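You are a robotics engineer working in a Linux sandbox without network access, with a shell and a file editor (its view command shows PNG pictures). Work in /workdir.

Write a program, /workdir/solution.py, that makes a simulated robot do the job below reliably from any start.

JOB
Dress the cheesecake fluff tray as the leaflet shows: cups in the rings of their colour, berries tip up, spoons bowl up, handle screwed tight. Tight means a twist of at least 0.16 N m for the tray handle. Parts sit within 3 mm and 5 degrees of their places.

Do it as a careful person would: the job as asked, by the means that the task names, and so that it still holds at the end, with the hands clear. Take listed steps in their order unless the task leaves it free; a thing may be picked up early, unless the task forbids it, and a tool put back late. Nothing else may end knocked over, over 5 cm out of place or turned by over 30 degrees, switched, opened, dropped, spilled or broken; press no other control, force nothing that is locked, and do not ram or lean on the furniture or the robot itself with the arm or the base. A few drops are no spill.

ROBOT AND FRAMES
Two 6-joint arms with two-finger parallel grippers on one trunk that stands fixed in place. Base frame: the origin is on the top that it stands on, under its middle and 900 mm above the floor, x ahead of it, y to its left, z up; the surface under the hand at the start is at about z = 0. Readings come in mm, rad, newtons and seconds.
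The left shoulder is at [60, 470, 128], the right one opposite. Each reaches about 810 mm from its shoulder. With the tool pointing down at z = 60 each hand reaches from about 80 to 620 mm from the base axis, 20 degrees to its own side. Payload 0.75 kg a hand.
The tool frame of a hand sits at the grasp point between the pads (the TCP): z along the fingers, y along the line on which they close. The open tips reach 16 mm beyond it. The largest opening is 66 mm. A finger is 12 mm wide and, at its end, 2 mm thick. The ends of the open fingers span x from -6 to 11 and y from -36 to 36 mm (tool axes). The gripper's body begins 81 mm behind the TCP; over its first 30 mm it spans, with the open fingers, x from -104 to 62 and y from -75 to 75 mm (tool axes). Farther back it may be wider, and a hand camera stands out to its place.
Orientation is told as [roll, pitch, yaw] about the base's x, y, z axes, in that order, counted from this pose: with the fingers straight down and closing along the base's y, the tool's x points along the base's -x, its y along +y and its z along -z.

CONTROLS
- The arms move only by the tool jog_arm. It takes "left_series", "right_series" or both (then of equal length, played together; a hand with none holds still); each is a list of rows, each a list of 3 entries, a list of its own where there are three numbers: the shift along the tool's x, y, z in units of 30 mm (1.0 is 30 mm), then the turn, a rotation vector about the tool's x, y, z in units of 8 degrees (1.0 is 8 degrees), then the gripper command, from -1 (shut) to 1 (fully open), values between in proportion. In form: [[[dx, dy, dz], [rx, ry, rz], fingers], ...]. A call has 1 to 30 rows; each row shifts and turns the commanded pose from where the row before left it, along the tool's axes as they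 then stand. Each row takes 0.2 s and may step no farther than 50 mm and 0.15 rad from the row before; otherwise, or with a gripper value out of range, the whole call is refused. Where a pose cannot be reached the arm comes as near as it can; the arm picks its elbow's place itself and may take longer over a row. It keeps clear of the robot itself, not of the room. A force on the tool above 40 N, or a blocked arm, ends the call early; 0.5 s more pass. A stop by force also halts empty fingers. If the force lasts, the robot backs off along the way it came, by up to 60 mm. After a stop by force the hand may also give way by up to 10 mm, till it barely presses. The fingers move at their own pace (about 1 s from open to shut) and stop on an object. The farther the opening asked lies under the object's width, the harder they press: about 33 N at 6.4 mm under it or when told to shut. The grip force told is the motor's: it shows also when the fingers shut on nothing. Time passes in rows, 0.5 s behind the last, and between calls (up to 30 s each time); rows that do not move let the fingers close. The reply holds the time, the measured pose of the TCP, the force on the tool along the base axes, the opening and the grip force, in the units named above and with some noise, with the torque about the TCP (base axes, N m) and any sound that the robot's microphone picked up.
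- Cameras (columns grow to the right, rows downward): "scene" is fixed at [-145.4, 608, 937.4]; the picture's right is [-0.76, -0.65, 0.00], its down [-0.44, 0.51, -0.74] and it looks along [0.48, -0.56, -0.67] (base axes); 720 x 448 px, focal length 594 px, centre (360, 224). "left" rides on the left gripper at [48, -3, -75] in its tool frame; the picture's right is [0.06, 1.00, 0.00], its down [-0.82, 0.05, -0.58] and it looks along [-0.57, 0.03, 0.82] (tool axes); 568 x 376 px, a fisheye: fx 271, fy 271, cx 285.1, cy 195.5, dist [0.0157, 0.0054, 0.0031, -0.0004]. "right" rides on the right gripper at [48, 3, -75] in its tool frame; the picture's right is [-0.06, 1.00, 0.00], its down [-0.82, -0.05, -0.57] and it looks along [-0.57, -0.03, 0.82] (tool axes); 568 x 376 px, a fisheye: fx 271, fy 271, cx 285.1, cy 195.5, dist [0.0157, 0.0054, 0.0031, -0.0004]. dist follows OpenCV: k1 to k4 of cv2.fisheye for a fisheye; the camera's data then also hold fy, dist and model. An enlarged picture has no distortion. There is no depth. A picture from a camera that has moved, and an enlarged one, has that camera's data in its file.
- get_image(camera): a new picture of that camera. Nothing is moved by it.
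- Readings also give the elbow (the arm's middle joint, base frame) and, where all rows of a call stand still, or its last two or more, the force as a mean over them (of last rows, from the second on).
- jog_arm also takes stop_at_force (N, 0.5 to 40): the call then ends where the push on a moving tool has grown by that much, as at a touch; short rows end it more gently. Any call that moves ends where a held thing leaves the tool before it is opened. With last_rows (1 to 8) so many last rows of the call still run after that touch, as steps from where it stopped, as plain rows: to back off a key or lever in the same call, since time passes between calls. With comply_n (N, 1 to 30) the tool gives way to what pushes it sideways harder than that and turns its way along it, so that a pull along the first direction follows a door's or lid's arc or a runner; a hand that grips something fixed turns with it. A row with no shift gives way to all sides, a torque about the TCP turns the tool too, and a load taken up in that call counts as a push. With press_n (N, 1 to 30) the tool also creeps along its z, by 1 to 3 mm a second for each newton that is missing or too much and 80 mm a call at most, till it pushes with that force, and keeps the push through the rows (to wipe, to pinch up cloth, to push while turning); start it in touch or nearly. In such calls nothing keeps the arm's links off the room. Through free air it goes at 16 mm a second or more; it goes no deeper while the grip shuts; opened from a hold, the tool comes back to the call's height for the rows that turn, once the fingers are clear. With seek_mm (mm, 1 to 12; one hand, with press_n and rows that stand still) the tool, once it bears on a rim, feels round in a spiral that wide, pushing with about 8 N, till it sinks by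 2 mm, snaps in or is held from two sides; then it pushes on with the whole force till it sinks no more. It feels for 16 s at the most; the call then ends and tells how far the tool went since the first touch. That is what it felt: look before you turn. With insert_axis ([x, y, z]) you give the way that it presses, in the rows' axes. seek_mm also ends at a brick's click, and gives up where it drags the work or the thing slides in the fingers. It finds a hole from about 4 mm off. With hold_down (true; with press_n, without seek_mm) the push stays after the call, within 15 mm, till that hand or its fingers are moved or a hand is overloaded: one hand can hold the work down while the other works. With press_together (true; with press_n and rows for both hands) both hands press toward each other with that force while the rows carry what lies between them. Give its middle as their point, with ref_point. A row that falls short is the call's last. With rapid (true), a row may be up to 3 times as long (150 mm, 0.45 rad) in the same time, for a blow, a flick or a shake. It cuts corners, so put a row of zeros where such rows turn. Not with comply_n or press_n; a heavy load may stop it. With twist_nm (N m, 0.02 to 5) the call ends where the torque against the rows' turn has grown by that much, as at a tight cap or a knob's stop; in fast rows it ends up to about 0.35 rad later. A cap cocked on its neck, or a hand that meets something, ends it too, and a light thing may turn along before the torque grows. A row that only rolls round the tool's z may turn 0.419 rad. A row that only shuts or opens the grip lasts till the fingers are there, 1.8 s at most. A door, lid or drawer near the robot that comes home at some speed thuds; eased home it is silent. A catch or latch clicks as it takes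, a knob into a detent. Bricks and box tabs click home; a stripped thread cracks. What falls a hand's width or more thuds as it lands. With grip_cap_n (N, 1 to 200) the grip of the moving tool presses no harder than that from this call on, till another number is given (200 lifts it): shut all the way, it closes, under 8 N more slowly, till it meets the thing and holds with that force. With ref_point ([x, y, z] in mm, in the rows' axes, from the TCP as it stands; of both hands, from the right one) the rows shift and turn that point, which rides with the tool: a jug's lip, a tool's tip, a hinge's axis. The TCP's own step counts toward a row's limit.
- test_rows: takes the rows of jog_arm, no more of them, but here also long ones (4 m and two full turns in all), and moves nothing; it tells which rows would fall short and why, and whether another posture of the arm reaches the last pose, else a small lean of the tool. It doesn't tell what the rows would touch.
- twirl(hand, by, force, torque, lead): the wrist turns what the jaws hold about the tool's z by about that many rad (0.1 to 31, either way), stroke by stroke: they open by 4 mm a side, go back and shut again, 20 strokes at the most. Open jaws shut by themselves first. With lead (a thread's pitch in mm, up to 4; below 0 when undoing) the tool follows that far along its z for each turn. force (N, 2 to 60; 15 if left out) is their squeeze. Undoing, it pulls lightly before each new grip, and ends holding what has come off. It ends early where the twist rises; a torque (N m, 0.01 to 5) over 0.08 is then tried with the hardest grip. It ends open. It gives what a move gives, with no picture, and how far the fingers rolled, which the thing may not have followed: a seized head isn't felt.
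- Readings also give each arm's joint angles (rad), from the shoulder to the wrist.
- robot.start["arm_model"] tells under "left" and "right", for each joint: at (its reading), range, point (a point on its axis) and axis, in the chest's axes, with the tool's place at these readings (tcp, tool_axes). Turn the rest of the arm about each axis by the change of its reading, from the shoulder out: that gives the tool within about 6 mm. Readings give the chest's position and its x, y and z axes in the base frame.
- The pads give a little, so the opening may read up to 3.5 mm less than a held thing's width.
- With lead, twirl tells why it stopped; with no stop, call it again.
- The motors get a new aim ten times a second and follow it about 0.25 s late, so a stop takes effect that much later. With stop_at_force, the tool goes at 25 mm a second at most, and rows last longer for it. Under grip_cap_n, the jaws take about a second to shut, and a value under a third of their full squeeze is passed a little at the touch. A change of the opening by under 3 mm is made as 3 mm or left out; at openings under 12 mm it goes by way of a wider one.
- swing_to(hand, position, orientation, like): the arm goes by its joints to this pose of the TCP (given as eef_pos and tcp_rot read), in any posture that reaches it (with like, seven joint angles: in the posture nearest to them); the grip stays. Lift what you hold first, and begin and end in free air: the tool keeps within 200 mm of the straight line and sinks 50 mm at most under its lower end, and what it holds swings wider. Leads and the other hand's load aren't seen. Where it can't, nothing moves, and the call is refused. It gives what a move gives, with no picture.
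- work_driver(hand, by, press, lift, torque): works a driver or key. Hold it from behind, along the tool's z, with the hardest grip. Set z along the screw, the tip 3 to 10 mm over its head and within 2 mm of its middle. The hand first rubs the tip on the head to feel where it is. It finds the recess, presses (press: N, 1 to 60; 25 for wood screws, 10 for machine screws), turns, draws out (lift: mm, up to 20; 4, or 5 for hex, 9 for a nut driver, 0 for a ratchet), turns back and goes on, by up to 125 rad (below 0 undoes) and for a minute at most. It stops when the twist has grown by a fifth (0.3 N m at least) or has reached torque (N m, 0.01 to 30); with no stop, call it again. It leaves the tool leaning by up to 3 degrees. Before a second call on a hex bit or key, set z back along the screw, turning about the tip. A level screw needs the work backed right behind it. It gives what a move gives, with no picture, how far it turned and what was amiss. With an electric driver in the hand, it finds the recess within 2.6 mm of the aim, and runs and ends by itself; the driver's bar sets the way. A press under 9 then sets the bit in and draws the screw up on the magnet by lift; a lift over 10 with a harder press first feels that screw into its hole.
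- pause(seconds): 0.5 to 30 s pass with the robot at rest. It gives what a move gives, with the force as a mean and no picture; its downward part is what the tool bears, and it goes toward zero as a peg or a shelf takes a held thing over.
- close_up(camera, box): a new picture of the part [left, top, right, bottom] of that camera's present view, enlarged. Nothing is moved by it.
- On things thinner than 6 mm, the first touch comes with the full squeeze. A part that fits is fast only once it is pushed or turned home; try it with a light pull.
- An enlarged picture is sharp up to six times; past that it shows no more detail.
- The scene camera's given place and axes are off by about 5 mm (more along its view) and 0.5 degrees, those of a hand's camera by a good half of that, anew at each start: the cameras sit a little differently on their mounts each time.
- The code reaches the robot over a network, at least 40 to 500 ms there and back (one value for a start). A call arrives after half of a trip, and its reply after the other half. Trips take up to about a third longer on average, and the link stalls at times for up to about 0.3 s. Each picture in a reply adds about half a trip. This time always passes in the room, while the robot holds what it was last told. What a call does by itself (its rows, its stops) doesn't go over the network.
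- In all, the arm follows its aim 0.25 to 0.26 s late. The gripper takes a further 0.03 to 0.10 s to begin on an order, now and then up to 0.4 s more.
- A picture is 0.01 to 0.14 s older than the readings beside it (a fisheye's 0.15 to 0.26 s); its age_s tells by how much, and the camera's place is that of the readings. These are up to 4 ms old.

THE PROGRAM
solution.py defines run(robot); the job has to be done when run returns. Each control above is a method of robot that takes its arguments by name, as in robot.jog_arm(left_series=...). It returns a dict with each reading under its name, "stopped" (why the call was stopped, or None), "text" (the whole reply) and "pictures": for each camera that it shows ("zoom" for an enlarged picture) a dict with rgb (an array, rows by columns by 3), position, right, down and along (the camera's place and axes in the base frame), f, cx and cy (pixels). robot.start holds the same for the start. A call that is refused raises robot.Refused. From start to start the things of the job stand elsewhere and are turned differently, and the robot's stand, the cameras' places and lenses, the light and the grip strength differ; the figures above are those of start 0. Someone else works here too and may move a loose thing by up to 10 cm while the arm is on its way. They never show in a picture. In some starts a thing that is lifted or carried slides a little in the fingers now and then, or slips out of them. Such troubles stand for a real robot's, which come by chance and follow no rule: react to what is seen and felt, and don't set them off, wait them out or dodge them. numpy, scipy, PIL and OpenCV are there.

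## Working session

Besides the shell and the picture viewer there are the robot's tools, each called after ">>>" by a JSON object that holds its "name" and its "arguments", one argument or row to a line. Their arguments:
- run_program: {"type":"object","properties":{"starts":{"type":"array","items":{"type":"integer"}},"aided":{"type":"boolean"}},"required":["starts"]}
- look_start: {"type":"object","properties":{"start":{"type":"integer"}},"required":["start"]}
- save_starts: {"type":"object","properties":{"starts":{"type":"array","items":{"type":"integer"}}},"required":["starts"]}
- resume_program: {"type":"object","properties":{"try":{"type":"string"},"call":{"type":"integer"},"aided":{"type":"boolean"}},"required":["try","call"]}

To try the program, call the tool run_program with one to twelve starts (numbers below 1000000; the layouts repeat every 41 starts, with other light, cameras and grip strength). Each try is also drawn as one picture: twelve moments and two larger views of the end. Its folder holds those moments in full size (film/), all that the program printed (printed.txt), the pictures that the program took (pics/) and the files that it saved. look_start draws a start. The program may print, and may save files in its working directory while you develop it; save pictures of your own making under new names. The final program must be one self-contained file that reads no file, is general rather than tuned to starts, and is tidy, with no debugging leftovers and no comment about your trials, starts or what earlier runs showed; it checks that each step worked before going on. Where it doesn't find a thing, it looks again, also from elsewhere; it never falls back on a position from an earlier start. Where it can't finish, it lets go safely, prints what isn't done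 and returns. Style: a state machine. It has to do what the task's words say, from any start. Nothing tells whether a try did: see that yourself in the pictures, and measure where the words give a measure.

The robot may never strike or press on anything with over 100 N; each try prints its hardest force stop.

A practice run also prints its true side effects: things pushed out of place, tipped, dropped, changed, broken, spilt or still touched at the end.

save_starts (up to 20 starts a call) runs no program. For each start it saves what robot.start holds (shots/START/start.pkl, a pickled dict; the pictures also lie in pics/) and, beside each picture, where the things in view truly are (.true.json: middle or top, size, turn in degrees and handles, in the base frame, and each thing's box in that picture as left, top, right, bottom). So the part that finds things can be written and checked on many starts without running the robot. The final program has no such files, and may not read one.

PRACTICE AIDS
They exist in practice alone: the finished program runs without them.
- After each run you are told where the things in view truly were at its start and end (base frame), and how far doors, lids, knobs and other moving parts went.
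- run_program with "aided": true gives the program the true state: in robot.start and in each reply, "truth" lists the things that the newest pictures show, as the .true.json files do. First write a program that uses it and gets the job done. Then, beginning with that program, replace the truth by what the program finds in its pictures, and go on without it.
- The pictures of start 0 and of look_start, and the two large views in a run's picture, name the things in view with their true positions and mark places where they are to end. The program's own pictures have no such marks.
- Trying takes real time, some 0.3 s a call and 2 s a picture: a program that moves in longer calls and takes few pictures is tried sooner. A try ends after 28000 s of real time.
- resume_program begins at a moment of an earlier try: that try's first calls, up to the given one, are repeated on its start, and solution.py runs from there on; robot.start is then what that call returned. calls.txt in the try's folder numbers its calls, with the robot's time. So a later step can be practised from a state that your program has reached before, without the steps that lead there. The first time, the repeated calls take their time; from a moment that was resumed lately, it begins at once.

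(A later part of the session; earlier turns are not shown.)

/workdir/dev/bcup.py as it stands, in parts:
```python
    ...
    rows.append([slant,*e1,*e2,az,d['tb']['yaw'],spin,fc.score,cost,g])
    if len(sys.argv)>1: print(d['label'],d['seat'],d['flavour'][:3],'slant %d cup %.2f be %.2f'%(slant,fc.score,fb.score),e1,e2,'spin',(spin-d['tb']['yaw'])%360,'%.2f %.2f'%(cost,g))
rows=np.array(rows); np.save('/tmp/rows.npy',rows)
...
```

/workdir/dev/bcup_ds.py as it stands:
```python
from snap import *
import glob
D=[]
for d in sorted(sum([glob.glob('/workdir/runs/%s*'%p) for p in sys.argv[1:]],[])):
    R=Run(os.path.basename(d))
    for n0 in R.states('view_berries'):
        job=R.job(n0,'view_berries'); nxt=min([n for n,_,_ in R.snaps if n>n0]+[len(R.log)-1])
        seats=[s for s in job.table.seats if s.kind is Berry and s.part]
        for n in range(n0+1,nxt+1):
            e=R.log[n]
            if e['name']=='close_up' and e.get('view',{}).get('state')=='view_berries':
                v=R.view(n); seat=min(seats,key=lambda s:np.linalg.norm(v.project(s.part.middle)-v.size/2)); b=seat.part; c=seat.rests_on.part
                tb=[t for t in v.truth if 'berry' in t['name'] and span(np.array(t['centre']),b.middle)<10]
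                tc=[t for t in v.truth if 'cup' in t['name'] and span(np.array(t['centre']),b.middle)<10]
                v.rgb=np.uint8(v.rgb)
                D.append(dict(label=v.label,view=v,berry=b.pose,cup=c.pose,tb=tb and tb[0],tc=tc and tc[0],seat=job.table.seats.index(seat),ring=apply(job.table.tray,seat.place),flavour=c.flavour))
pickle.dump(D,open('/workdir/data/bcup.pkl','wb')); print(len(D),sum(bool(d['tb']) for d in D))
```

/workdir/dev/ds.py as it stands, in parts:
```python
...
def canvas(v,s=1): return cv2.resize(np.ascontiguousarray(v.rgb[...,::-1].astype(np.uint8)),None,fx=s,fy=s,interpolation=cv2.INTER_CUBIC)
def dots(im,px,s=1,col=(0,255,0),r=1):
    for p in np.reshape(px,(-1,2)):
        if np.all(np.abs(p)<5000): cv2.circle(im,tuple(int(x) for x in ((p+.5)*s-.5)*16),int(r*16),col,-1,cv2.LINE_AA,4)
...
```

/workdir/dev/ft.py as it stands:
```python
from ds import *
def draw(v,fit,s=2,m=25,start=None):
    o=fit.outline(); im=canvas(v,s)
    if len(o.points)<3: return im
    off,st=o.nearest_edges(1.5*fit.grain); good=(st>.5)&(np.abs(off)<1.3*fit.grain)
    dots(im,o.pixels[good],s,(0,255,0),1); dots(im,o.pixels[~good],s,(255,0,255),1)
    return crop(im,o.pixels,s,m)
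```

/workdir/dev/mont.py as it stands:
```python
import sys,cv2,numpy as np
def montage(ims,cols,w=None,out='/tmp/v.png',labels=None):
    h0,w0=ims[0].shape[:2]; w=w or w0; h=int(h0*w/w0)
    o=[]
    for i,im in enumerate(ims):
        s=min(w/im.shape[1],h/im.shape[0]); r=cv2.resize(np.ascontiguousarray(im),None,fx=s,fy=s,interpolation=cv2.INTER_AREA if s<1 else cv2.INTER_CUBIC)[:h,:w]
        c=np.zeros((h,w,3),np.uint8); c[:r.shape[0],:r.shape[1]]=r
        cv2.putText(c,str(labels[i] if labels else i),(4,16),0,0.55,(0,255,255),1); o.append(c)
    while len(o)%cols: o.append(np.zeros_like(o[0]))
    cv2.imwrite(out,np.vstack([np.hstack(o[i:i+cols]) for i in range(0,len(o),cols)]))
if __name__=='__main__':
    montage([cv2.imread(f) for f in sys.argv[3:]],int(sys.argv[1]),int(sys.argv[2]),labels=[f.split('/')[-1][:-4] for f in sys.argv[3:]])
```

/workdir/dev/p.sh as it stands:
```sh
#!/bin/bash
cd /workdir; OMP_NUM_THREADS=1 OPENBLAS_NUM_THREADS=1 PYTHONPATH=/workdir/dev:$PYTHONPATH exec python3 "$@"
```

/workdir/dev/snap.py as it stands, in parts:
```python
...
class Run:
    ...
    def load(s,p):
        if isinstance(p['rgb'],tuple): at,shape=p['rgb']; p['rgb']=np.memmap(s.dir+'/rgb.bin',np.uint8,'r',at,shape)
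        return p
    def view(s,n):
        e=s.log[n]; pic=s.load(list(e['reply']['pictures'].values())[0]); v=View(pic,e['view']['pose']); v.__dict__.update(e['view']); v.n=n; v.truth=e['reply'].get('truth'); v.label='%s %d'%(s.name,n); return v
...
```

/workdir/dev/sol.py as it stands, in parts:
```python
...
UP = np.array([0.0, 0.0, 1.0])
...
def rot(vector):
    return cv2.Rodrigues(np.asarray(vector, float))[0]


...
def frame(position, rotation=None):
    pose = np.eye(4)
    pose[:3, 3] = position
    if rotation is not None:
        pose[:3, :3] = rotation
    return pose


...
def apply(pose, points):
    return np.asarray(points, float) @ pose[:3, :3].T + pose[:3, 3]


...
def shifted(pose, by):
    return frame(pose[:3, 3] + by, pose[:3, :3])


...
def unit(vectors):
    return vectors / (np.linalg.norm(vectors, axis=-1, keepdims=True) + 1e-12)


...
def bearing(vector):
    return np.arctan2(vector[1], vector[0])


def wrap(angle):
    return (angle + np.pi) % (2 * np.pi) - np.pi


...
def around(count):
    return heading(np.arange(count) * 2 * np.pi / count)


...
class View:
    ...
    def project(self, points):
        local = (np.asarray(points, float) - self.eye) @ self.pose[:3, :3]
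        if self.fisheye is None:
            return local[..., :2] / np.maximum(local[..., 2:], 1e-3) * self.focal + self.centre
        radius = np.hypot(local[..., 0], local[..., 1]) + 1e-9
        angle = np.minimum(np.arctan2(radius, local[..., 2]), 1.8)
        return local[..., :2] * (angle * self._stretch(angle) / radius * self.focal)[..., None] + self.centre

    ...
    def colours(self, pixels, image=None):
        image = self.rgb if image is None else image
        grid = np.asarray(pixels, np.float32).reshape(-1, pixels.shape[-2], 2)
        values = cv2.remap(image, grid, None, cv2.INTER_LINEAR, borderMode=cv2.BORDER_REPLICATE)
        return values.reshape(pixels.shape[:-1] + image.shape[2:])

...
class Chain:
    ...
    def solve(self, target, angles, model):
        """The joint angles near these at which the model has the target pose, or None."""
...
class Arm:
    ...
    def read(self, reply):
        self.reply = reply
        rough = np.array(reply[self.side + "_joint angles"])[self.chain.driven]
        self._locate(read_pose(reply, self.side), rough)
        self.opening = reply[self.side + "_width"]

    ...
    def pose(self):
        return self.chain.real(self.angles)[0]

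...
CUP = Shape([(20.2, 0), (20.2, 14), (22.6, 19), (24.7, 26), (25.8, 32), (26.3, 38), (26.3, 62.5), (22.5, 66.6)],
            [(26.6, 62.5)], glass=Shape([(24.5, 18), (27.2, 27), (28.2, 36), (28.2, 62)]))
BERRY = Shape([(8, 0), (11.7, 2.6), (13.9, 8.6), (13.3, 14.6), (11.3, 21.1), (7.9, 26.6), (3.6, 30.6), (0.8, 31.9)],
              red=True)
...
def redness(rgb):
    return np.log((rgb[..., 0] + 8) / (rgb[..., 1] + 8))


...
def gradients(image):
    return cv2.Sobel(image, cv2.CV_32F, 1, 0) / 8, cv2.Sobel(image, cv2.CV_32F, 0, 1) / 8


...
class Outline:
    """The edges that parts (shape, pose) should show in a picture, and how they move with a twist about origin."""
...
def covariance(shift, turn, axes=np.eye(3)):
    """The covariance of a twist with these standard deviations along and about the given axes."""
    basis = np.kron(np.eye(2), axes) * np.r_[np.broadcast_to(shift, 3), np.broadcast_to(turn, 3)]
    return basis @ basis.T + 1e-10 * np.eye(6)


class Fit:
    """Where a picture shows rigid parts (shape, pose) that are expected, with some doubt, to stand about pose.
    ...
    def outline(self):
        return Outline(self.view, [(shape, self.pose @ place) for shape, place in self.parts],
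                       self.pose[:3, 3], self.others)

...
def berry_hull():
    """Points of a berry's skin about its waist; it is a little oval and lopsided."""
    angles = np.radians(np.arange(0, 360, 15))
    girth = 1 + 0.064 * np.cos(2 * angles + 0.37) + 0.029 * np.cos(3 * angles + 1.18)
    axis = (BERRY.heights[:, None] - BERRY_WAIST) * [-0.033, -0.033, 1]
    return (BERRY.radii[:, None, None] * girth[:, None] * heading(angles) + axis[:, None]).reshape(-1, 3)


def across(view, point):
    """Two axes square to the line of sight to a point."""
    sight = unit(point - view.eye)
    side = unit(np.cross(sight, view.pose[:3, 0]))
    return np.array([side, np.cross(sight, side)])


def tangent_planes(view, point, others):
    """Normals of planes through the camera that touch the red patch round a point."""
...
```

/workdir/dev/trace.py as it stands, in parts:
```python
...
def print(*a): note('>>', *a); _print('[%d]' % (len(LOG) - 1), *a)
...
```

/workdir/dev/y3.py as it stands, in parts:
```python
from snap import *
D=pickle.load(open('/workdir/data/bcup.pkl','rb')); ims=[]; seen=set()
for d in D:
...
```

View /tmp/v.png

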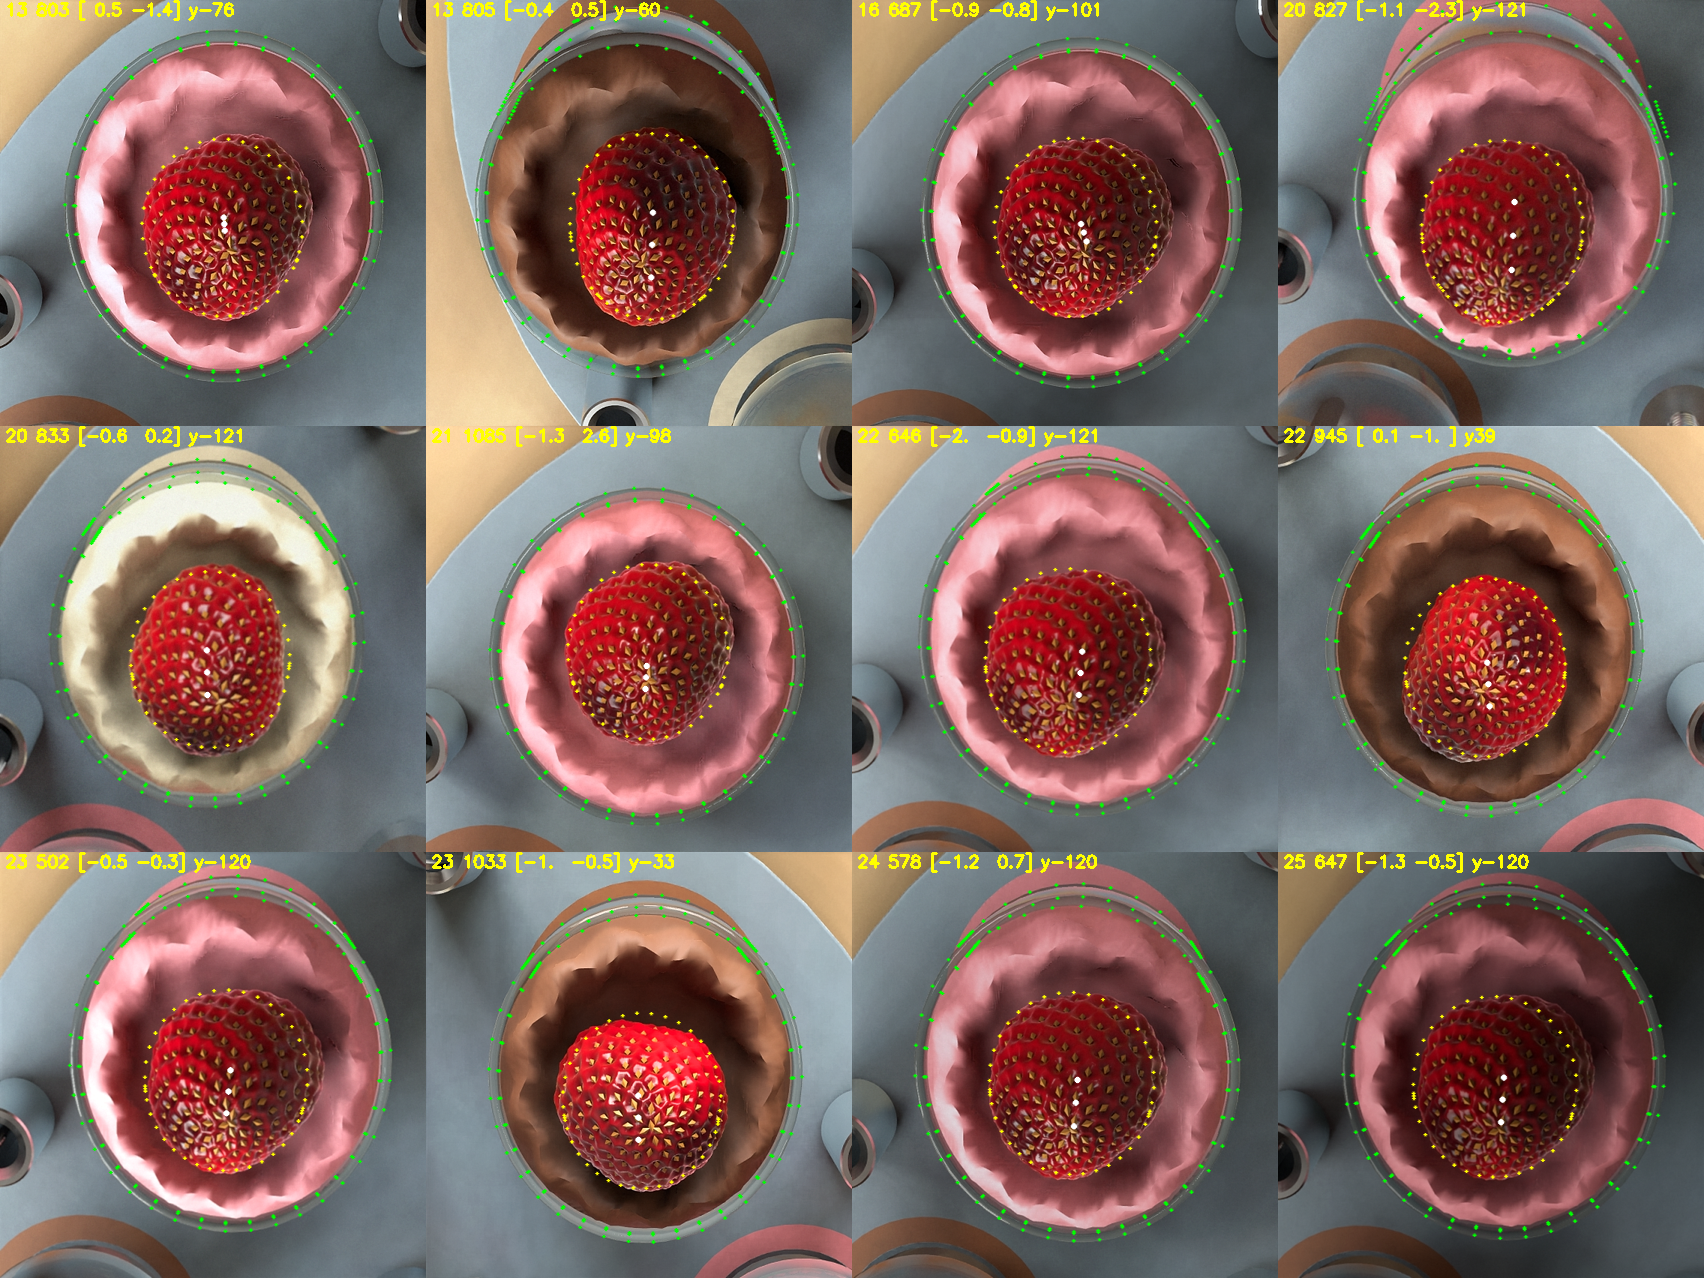

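```bash
cd /workdir && cat > dev/y4.py <<'E'
from snap import *
D=pickle.load(open('/workdir/data/bcup.pkl','rb')); ims=[]; seen=set()
for d in D:
    v=copy(d['view']); v.fields={}; v.rgb=np.float32(v.rgb); slant=np.degrees(np.arccos(unit(v.eye-apply(d['berry'],UP*13))[2]))
    key=(d['label'].split()[0],d['seat'])
    if not d['tb'] or slant>22 or key in seen: continue
    seen.add(key)
    b=frame([*d['berry'][:2,3],133.3])
    fb=Fit(v,[(BERRY,b)],b,covariance([3,3,0.05],0.001)); p=apply(fb.pose,UP*11)
    spokes=around(540)[:,:2]@across(v,p); radii=np.arange(9,21,0.125)
    px=v.project(p+radii[:,None,None]*spokes)
    rgb=v.colours(px); L=np.log(cv2.GaussianBlur(v.rgb,(0,0),1.0)+15); gx,gy=gradients(L); E=np.sqrt((gx**2+gy**2).sum(-1))
    e=v.colours(px,E); red=v.colours(px,redness(cv2.GaussianBlur(v.rgb,(0,0),1.0)))
    g=lambda a:np.repeat(np.clip(a,0,255)[...,None],3,2)
    ims.append(np.uint8(np.hstack([255*(rgb[...,::-1]/255)**0.6,g(e*2500),g(red*160)])))
cv2.imwrite('/tmp/v.png',np.vstack(ims[:13]))
E
bash dev/p.sh dev/y4.py
```

```text
(no output)
```

View /tmp/v.png

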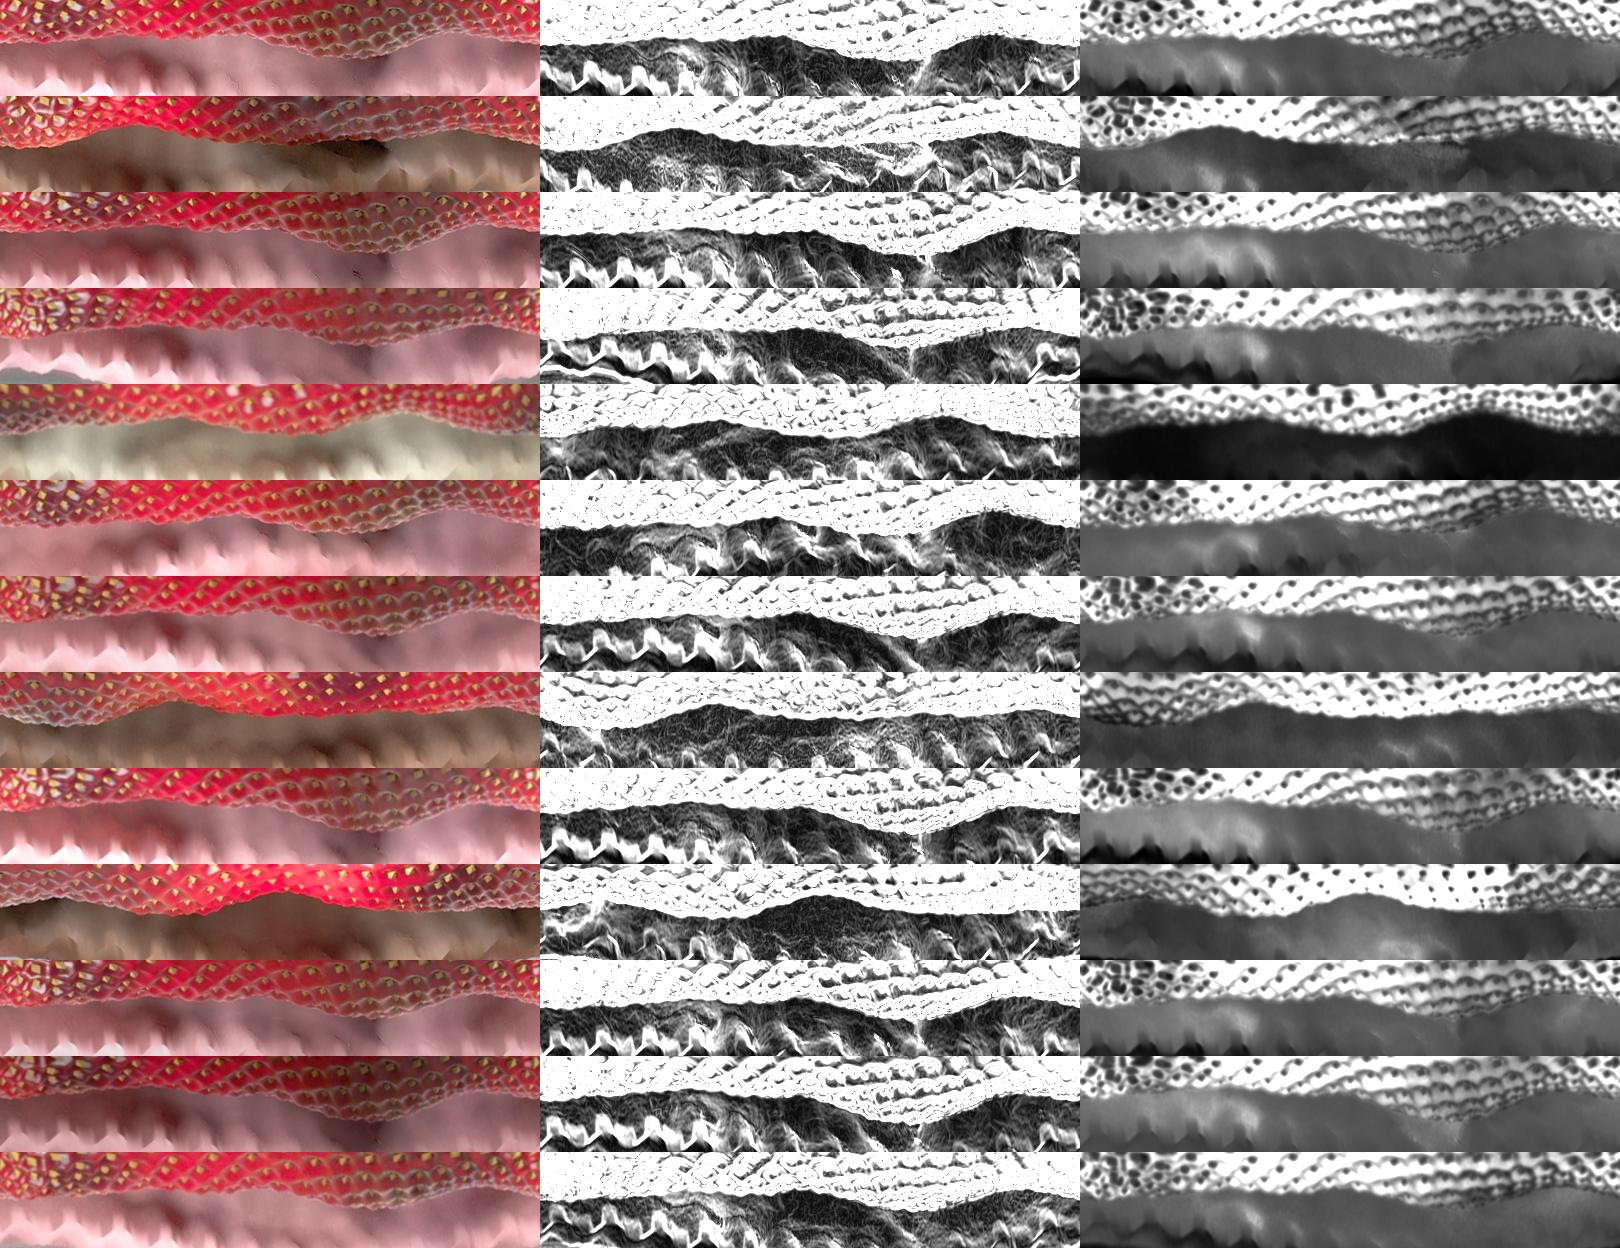

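```bash
cd /workdir && cat > dev/bcup2.py <<'E'
from snap import *
import sol
D=pickle.load(open('/workdir/data/bcup.pkl','rb'))
old=sol.red_mask
def make(thr,blur,reach,mode):
    def red_mask(view):
        if "mask" not in view.fields:
            red=redness(cv2.GaussianBlur(view.rgb,(0,0),0.6))
            mask=np.clip((red-0.35)/0.6,0,1)
            disc=lambda r:cv2.getStructuringElement(cv2.MORPH_ELLIPSE,(2*int(r)+1,)*2)
            if view.focal>900:
                r=cv2.GaussianBlur(red,(0,0),1.0)
                tex=cv2.GaussianBlur(np.hypot(*gradients(r)),(0,0),blur)
                near=cv2.dilate(np.float32(cv2.GaussianBlur(red,(0,0),2)>0.9),disc(view.focal/reach))
                t=np.clip(tex/thr-0.5,0,1)*near
                mask=np.maximum(mask if mode==0 else np.clip((red-0.7)/0.4,0,1),t)
            view.fields["mask"]=cv2.morphologyEx(mask,cv2.MORPH_CLOSE,disc(view.focal/100 if mode==0 else view.focal/300))
        return view.fields["mask"]
    return red_mask
def centroid(v,b):
    for _ in range(2):
        p=apply(b,UP*12); ax=across(v,p); spokes=around(90)[:,:2]@ax; radii=np.arange(8,21,0.125)
        red=v.colours(v.project(p+radii[:,None]*spokes[:,None]),sol.red_mask(v))
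        edge=median_filter(radii[np.cumsum(red-0.5,1).argmax(1)],5,mode='wrap')
        o=Outline(v,[(BERRY,b)],p); q=(o.points-v.eye); sight=unit(p-v.eye); q=v.eye+q*((p-v.eye)@sight/(q@sight))[:,None]-p; q=q@ax.T
        model=np.interp(np.arange(90)*np.pi/45,np.arctan2(q[:,1],q[:,0]),np.linalg.norm(q,axis=1),period=2*np.pi)
        d=2*((edge-model)[:,None]*spokes).mean(0)
        b=shifted(b,d-sight*d[2]/sight[2])
    return b[:3,3]
from scipy.ndimage import median_filter
S=[]
for d in D:
    v=copy(d['view']); v.fields={}; v.rgb=np.float32(v.rgb); slant=np.degrees(np.arccos(unit(v.eye-apply(d['berry'],UP*13))[2]))
    if not d['tb'] or slant>34: continue
    cup=frame([*d['cup'][:2,3],73.3])
    fc=Fit(v,[(CUP,cup)],frame(apply(cup,UP*62)),covariance([3,3,0.05],0.001),[(BERRY,d['berry'])])
    S.append((d,slant,fc.pose[:3,3]))
def test(label):
    rows=[]
    for d,slant,c in S:
        v=copy(d['view']); v.fields={}; v.rgb=np.float32(v.rgb)
        b=frame([*d['berry'][:2,3],133.3]); fb=Fit(v,[(BERRY,b)],b,covariance([3,3,0.05],0.001)); h=centroid(v,fb.pose)
        t=np.array(d['tb']['centre'])-d['tc']['centre']
        rows.append([slant,*(fb.pose[:3,3]-c-t)[:2],*(h-c-t)[:2],bearing(b[:3,3]-v.eye),d['tb']['yaw'],fb.score])
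    r=np.array(rows); a=np.radians(r[:,6]); tn=np.tan(np.radians(r[:,0])); o=np.ones(len(r))
    A=np.vstack([np.c_[o,0*o,np.cos(r[:,5])*tn,np.cos(a),-np.sin(a)],np.c_[0*o,o,np.sin(r[:,5])*tn,np.sin(a),np.cos(a)]])
    for k in (1,3):
        b=np.r_[r[:,k],r[:,k+1]]; x=np.linalg.lstsq(A,b,rcond=None)[0]; lo=np.r_[r[:,0],r[:,0]]<22
        print(label,'fit' if k==1 else 'centroid',x.round(2).tolist(),'rms %.2f low %.2f high %.2f resid %.2f score %.2f'%(np.sqrt((b**2).mean()),np.sqrt((b[lo]**2).mean()),np.sqrt((b[~lo]**2).mean()),(b-A@x).std(),r[:,7].min()))
test('old')
for a in ((0.012,1.5,70,0),(0.012,1.5,70,1),(0.02,1.5,70,1)):
    sol.red_mask=make(*a); test(str(a))
E
time bash dev/p.sh dev/bcup2.py
```

```text
old fit [-0.18, -0.81, -0.3, -0.61, -0.5] rms 1.17 low 1.03 high 1.31 resid 1.00 score 0.47
old centroid [-0.86, -1.64, -0.95, -0.27, -0.62] rms 1.87 low 1.70 high 2.05 resid 1.28 score 0.47
(0.012, 1.5, 70, 0) fit [-0.07, -0.61, -0.18, -0.62, -0.47] rms 1.17 low 1.04 high 1.31 resid 1.06 score 0.50
(0.012, 1.5, 70, 0) centroid [-0.96, -1.59, -0.4, -0.33, -0.67] rms 1.89 low 1.76 high 2.04 resid 1.29 score 0.50
(0.012, 1.5, 70, 1) fit [0.06, -0.65, -0.69, -0.68, -0.48] rms 1.14 low 1.00 high 1.28 resid 1.03 score 0.59
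(0.012, 1.5, 70, 1) centroid [-0.71, -1.02, -0.1, -0.49, -0.71] rms 1.59 low 1.43 high 1.75 resid 1.23 score 0.59
(0.02, 1.5, 70, 1) fit [0.07, -0.71, -0.68, -0.74, -0.52] rms 1.14 low 0.98 high 1.31 resid 1.02 score 0.75
(0.02, 1.5, 70, 1) centroid [-0.54, -0.9, 0.13, -0.59, -0.63] rms 1.46 low 1.32 high 1.61 resid 1.18 score 0.75
real	0m53.194s
user	0m52.603s
sys	0m1.740s
```

```bash
cd /workdir && cat > dev/y3.py <<'E'
src=open('/workdir/dev/bcup2.py').read().split("def test(label)")[0]; exec(src)
sol.red_mask=make(0.02,1.5,70,1); out=[]
for d,slant,c in S:
    v=copy(d['view']); v.fields={}; v.rgb=np.float32(v.rgb)
    b=frame([*d['berry'][:2,3],133.3]); fb=Fit(v,[(BERRY,b)],b,covariance([3,3,0.05],0.001)); h=centroid(v,fb.pose)
    t=np.array(d['tb']['centre'])-d['tc']['centre']; e1=(fb.pose[:3,3]-c-t)[:2]; e2=(h-c-t)[:2]
    im=canvas(v,0.75); m=cv2.resize(sol.red_mask(v),im.shape[1::-1]); cs=cv2.findContours(np.uint8(m>0.5),cv2.RETR_LIST,cv2.CHAIN_APPROX_NONE)[0]; cv2.drawContours(im,cs,-1,(255,255,0),1)
    dots(im,Outline(v,[(CUP,frame(c))],c).pixels,.75,(0,255,0),1.2); dots(im,fb.outline().pixels,.75,(0,255,255),1.2)
    dots(im,v.project(np.array([[*(c[:2]+t[:2]),z] for z in (133,150,165)])),.75,(255,255,255),2.5)
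    cv2.putText(im,'%s %s %s y%d'%(d['label'][9:],e1,e2,d['tb']['yaw']),(5,15),0,.55,(0,255,255),2); out.append((np.linalg.norm(e2),im,d['label'].split()[0],d['seat']))
    if d['label'][9:11] in('16','22','26'): print(d['label'],d['seat'],'slant %d'%slant,'true',t[:2],'meas',(fb.pose[:3,3]-c)[:2],(h-c)[:2],d['tb']['yaw'],d['tb']['size'])
out.sort(key=lambda x:-x[0]); ims=[]; seen=set()
for o in out:
    if o[2:] not in seen: seen.add(o[2:]); ims.append(o[1])
cv2.imwrite('/tmp/v.png',np.vstack([np.hstack(ims[i:i+4]) for i in range(0,12,4)]))
E
bash dev/p.sh dev/y3.py | sort -k1,1 -k3,3 -s | cut -c5-
```

```text
start16 687 14 slant 5 true [0. 0.] meas [-0.4 -0.3] [-2.7 -1.7] -101.0 [56.0, 56.0, 67.0]
start16 869 14 slant 4 true [0. 0.] meas [-0.5 -0.3] [-2.7 -1.5] -101.0 [56.0, 56.0, 67.0]
start16 936 14 slant 4 true [0. 0.] meas [-0.5 -0.3] [-2.4 -1.3] -101.0 [56.0, 56.0, 67.0]
start16 995 14 slant 4 true [0. 0.] meas [1.4 2.7] [-0.3  2.1] -101.0 [56.0, 56.0, 67.0]
start16 1157 14 slant 5 true [0. 0.] meas [1.4 2.8] [-0.3  2.1] -101.0 [56.0, 56.0, 67.0]
start22 646 14 slant 11 true [0. 0.] meas [-1.4 -0.5] [-2.2 -0.7] -121.0 [56.0, 56.0, 67.0]
start22 771 14 slant 11 true [0. 0.] meas [-1.4 -0.4] [-2.1 -0.6] -121.0 [56.0, 56.0, 67.0]
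start22 872 14 slant 11 true [0. 0.] meas [ 1.7 -1. ] [ 1.  -1.2] -121.0 [56.0, 56.0, 67.0]
start22 943 14 slant 26 true [0. 0.] meas [ 1.3 -1.7] [ 1.5 -1.4] -121.0 [56.0, 56.0, 67.0]
start22 1038 14 slant 17 true [0. 0.] meas [ 1.6 -0.9] [ 1.2 -1.4] -121.0 [56.0, 56.0, 67.0]
start22 1216 14 slant 11 true [0. 0.] meas [ 1.6 -1.1] [ 1.  -1.3] -121.0 [56.0, 56.0, 67.0]
start22 648 15 slant 26 true [-2.  0.] meas [-1.4 -2.3] [-2.  -2.8] 40.0 [30.0, 28.0, 33.0]
start22 773 15 slant 26 true [-2.  0.] meas [-1.3 -0.6] [-1.6 -1.3] 40.0 [30.0, 28.0, 33.0]
start22 874 15 slant 25 true [0. 1.] meas [ 0.2 -1.4] [-0.2 -1.6] 39.0 [30.0, 28.0, 33.0]
start22 945 15 slant 11 true [0. 1.] meas [0.1 0.2] [0.2 0.2] 39.0 [30.0, 28.0, 33.0]
start22 1040 15 slant 25 true [0. 1.] meas [ 0.2 -1.2] [-0.2 -1.6] 39.0 [30.0, 28.0, 33.0]
start22 1218 15 slant 25 true [1. 1.] meas [ 0.2 -1.3] [-0.1 -1.6] 39.0 [30.0, 28.0, 33.0]
start22 652 17 slant 33 true [0. 0.] meas [-1.3  4. ] [-1.4  3.6] -130.0 [56.0, 56.0, 67.0]
start26 711 14 slant 12 true [0. 0.] meas [-0.3 -1.1] [-1.  -1.3] -120.0 [56.0, 56.0, 67.0]
start26 776 14 slant 12 true [0. 0.] meas [-0.4 -1.1] [-1.  -1.2] -120.0 [56.0, 56.0, 67.0]
start26 839 14 slant 12 true [0. 0.] meas [-0.4 -1.1] [-1.  -1.3] -120.0 [56.0, 56.0, 67.0]
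start26 904 14 slant 12 true [0. 0.] meas [-0.4 -1.1] [-1.  -1.2] -120.0 [56.0, 56.0, 67.0]
start26 1127 14 slant 12 true [0. 0.] meas [-0.5 -1.1] [-1.1 -1.2] -120.0 [56.0, 56.0, 67.0]
start26 1216 14 slant 28 true [0. 0.] meas [-0.7 -1.7] [-0.7 -1.6] -120.0 [56.0, 56.0, 67.0]
start26 1336 14 slant 19 true [0. 0.] meas [-0.4 -1.1] [-1.  -1.2] -120.0 [56.0, 56.0, 67.0]
start26 713 15 slant 27 true [-1.  2.] meas [-0.9 -1.2] [-0.8 -1.6] 40.0 [30.0, 28.0, 33.0]
start26 778 15 slant 27 true [-1.  2.] meas [-0.9 -1.1] [-0.9 -1.7] 40.0 [30.0, 28.0, 33.0]
start26 841 15 slant 27 true [-1.  2.] meas [-1.  -1.1] [-0.9 -1.6] 40.0 [30.0, 28.0, 33.0]
start26 906 15 slant 27 true [-1.  2.] meas [-0.9 -1.2] [-0.8 -1.7] 40.0 [30.0, 28.0, 33.0]
start26 1129 15 slant 27 true [0. 1.] meas [-0.9 -1.2] [-0.9 -1.6] 40.0 [30.0, 28.0, 33.0]
start26 1218 15 slant 13 true [0. 1.] meas [-1.1  0.4] [-1.3  0.5] 40.0 [30.0, 28.0, 33.0]
start26 1338 15 slant 27 true [0. 1.] meas [-1.  -1.2] [-0.9 -1.8] 40.0 [30.0, 28.0, 33.0]
start26 716 16 slant 13 true [ 0. -1.] meas [ 0.2 -0.4] [ 0.4 -0.3] -121.0 [30.0, 28.0, 33.0]
start26 781 16 slant 13 true [ 0. -1.] meas [ 0.3 -0.3] [ 0.4 -0.3] -121.0 [30.0, 28.0, 33.0]
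start26 844 16 slant 13 true [ 0. -1.] meas [ 0.3 -0.4] [ 0.3 -0.3] -121.0 [30.0, 28.0, 33.0]
start26 909 16 slant 13 true [ 0. -1.] meas [ 0.2 -0.4] [ 0.3 -0.3] -121.0 [30.0, 28.0, 33.0]
start26 1132 16 slant 13 true [ 0. -1.] meas [ 0.2 -0.4] [ 0.3 -0.3] -122.0 [30.0, 28.0, 33.0]
start26 1220 16 slant 13 true [ 0. -1.] meas [ 0.2 -0.4] [ 0.3 -0.4] -122.0 [30.0, 28.0, 33.0]
start26 1341 16 slant 13 true [ 0. -1.] meas [ 0.2 -0.4] [ 0.3 -0.3] -121.0 [30.0, 28.0, 33.0]
start26 718 17 slant 28 true [0. 0.] meas [-2.  -0.3] [-2.2 -0.1] -123.0 [56.0, 56.0, 67.0]
start26 783 17 slant 28 true [0. 0.] meas [-2.1 -0.2] [-2.5 -0.3] -123.0 [56.0, 56.0, 67.0]
start26 846 17 slant 28 true [0. 0.] meas [-2.  -0.2] [-2.5 -0.1] -123.0 [56.0, 56.0, 67.0]
start26 911 17 slant 28 true [0. 0.] meas [-2.  -0.3] [-2.3 -0.2] -123.0 [56.0, 56.0, 67.0]
start26 1134 17 slant 28 true [0. 0.] meas [-2.  -0.4] [-2.6 -0.5] -124.0 [56.0, 56.0, 67.0]
start26 1222 17 slant 28 true [0. 0.] meas [-1.9 -0.3] [-2.6 -0.3] -124.0 [56.0, 56.0, 67.0]
start26 1343 17 slant 28 true [0. 0.] meas [-2.  -0.3] [-2.7 -0.3] -124.0 [56.0, 56.0, 67.0]
```

View /tmp/v.png

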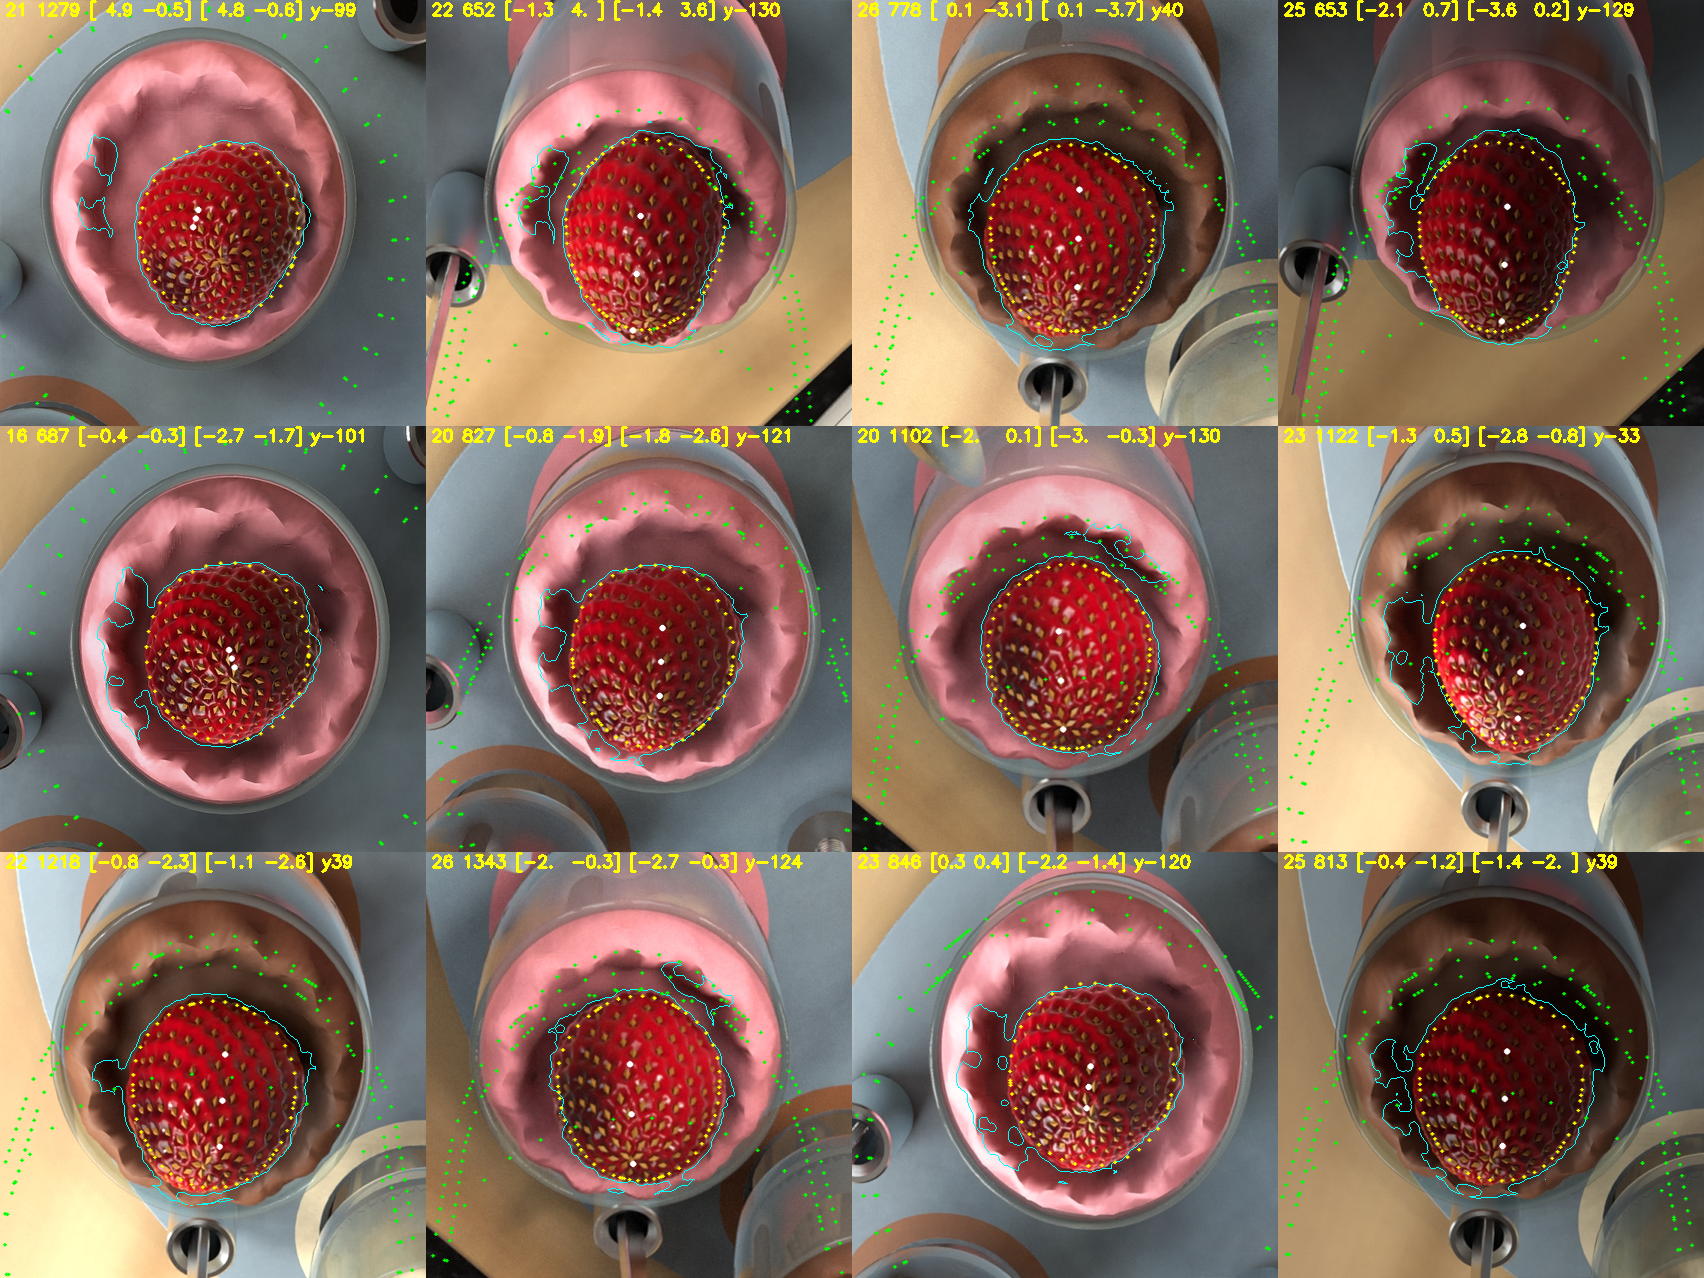

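```bash
cd /workdir && sed -i "s/'berry' in t\['name'\]/t['name'].endswith('berry')/" dev/bcup_ds.py dev/berr2.py && bash dev/p.sh dev/berr2.py 026 025 | tail -2; bash dev/p.sh dev/bcup_ds.py 026 && python3 - <<'E'
s=open('/workdir/dev/bcup2.py').read()
s=s.replace("mask=np.maximum(mask if mode==0 else np.clip((red-0.7)/0.4,0,1),t)","mask=np.maximum(mask if mode==0 else np.clip((red-(0.7 if mode==1 else 1.2))/0.4,0,1),t)")
s=s.replace("((0.012,1.5,70,0),(0.012,1.5,70,1),(0.02,1.5,70,1))","((0.02,1.5,70,1),(0.03,1.5,70,2),(0.04,1.5,70,2))")
open('/workdir/dev/bcup2.py','w').write(s)
E
bash dev/p.sh dev/bcup2.py
```

```text
248 119
old fit [-0.17, -0.42, 0.12, -0.98, -0.39] rms 1.13 low 0.96 high 1.36 resid 0.58 score 0.47
old centroid [-0.72, -1.35, -0.78, -1.42, -0.24] rms 2.10 low 2.04 high 2.20 resid 1.07 score 0.47
(0.02, 1.5, 70, 1) fit [0.01, -0.24, -0.17, -0.86, -0.52] rms 0.98 low 0.74 high 1.29 resid 0.57 score 0.75
(0.02, 1.5, 70, 1) centroid [-0.52, -0.47, 0.82, -1.08, -0.23] rms 1.43 low 1.31 high 1.61 resid 0.82 score 0.75
(0.03, 1.5, 70, 2) fit [-0.02, -0.25, -0.13, -0.86, -0.52] rms 0.99 low 0.75 high 1.31 resid 0.58 score 0.83
(0.03, 1.5, 70, 2) centroid [-0.13, -0.28, 0.42, -0.9, -0.42] rms 1.07 low 0.80 high 1.42 resid 0.61 score 0.83
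(0.04, 1.5, 70, 2) fit [-0.07, -0.3, -0.13, -0.87, -0.48] rms 1.01 low 0.77 high 1.32 resid 0.58 score 0.80
(0.04, 1.5, 70, 2) centroid [-0.08, -0.28, 0.28, -0.87, -0.47] rms 1.05 low 0.77 high 1.40 resid 0.60 score 0.80Traceback (most recent call last):
  File "/workdir/dev/berr2.py", line 14, in <module>
    R=Run(os.path.basename(d)); last={}
  File "/workdir/dev/snap.py", line 10, in __init__
    s.log,s.fits,s.snaps=pickle.load(open(f,'rb')); s.name=name; s.dir=d
                                     ~~~~^^^^^^^^
FileNotFoundError: [Errno 2] No such file or directory: '/workdir/runs/025_start18/log.pkl'
```

```bash
cd /workdir && cat > dev/bcup3.py <<'E'
src=open('/workdir/dev/bcup2.py').read().split("def test(label)")[0]; exec(src)
def planes2(view,point,count=72):
    spokes=around(count)[:,:2]@across(view,point); radii=np.arange(7,23,0.125)
    red=view.colours(view.project(point+radii[:,None]*spokes[:,None]),sol.red_mask(view))
    edge=np.cumsum(red-0.5,1).argmax(1); rim=point+radii[edge,None]*spokes
    normals=unit(np.cross(np.roll(rim,2,0)-view.eye,np.roll(rim,-2,0)-view.eye)); normals*=np.sign(np.sum(normals*spokes,1))[:,None]
    normals=unit(normals-unit(rim-view.eye)*np.sum(normals*unit(rim-view.eye),1)[:,None])
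    return normals
def hullfit(views,point,pl,grow=2.):
    turns=np.array([rot(UP*s) for s in np.radians(np.arange(0,360,5))]); hull=berry_hull().T
    for _ in range(2):
        planes=[pl(v,point) for v in views]; normals=np.vstack(planes)
        gaps=np.hstack([p@(v.eye-point) for p,v in zip(planes,views)])-np.array([((normals@t)@hull).max(1) for t in turns])
        effect=np.c_[normals[:,:2],np.ones(len(normals))]; st=np.r_[1e-3,1e-3,grow]
        solver=np.linalg.solve(effect.T@effect+np.diag(st),effect.T).T; change=gaps@solver
        for _ in range(8):
            m=gaps-change@effect.T; change=(gaps-m**3/(0.3+m**2))@solver
        cost=np.log1p(((gaps-change@effect.T)/0.4)**2).sum(1)+change**2@st
        k=cost.argmin(); point=point+np.r_[change[k,:2],0]
    return point,k*5,cost[k]/len(normals),change[k,2],np.roll(cost,-k)[30:43].min()/cost[k]
def test(label,pl):
    rows=[]
    for d,slant,c in S:
        v=copy(d['view']); v.fields={}; v.rgb=np.float32(v.rgb)
        b=frame([*d['berry'][:2,3],133.3]); fb=Fit(v,[(BERRY,b)],b,covariance([3,3,0.05],0.001))
        h,spin,cost,g,ratio=hullfit([v],apply(fb.pose,UP*13),pl)
        t=np.array(d['tb']['centre'])-d['tc']['centre']
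        rows.append([slant,*(h-c-t)[:2],bearing(b[:3,3]-v.eye),d['tb']['yaw'],spin,cost,g,ratio])
    r=np.array(rows); a=np.radians(r[:,5]); tn=np.tan(np.radians(r[:,0])); o=np.ones(len(r)); dy=np.degrees(wrap(np.radians(r[:,5]-r[:,4])))
    A=np.vstack([np.c_[o,0*o,np.cos(r[:,3])*tn,np.cos(a),-np.sin(a)],np.c_[0*o,o,np.sin(r[:,3])*tn,np.sin(a),np.cos(a)]])
    b=np.r_[r[:,1],r[:,2]]; x=np.linalg.lstsq(A,b,rcond=None)[0]; lo=np.r_[r[:,0],r[:,0]]<22
    print(label,x.round(2).tolist(),'rms %.2f resid %.2f low %.2f high %.2f'%(np.sqrt((b**2).mean()),(b-A@x).std(),(b-A@x)[lo].std(),(b-A@x)[~lo].std()),'flips low %d/%d high %d/%d'%(np.sum(abs(dy[r[:,0]<22])>40),np.sum(r[:,0]<22),np.sum(abs(dy[r[:,0]>=22])>40),np.sum(r[:,0]>=22)),'spin err %.0f cost %.2f grow %.2f ratio %.2f'%(np.median(dy),r[:,6].mean(),r[:,7].mean(),np.median(r[:,8])))
if __name__=='__main__':
  for a in ((0.03,1.5,70,2),(0.04,1.5,70,2)):
    sol.red_mask=make(*a); test(str(a)+' tp',lambda v,p:tangent_planes(v,p,())); test(str(a)+' p2',planes2)
E
bash dev/p.sh dev/bcup3.py
```

```text
(0.03, 1.5, 70, 2) tp [-0.08, -0.27, 0.31, -0.89, -0.52] rms 1.03 resid 0.53 low 0.43 high 0.65 flips low 0/66 high 0/39 spin err 0 cost 0.37 grow 0.40 ratio 2.76
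(0.03, 1.5, 70, 2) p2 [-0.08, -0.28, 0.3, -0.84, -0.49] rms 1.02 resid 0.58 low 0.42 high 0.75 flips low 0/66 high 1/39 spin err 0 cost 0.58 grow 0.59 ratio 1.91
(0.04, 1.5, 70, 2) tp [-0.11, -0.27, 0.28, -0.9, -0.5] rms 1.03 resid 0.54 low 0.42 high 0.66 flips low 0/66 high 0/39 spin err 0 cost 0.28 grow 0.31 ratio 3.09
(0.04, 1.5, 70, 2) p2 [-0.13, -0.27, 0.18, -0.89, -0.5] rms 1.02 resid 0.54 low 0.42 high 0.68 flips low 0/66 high 0/39 spin err 0 cost 0.43 grow 0.49 ratio 2.55
```

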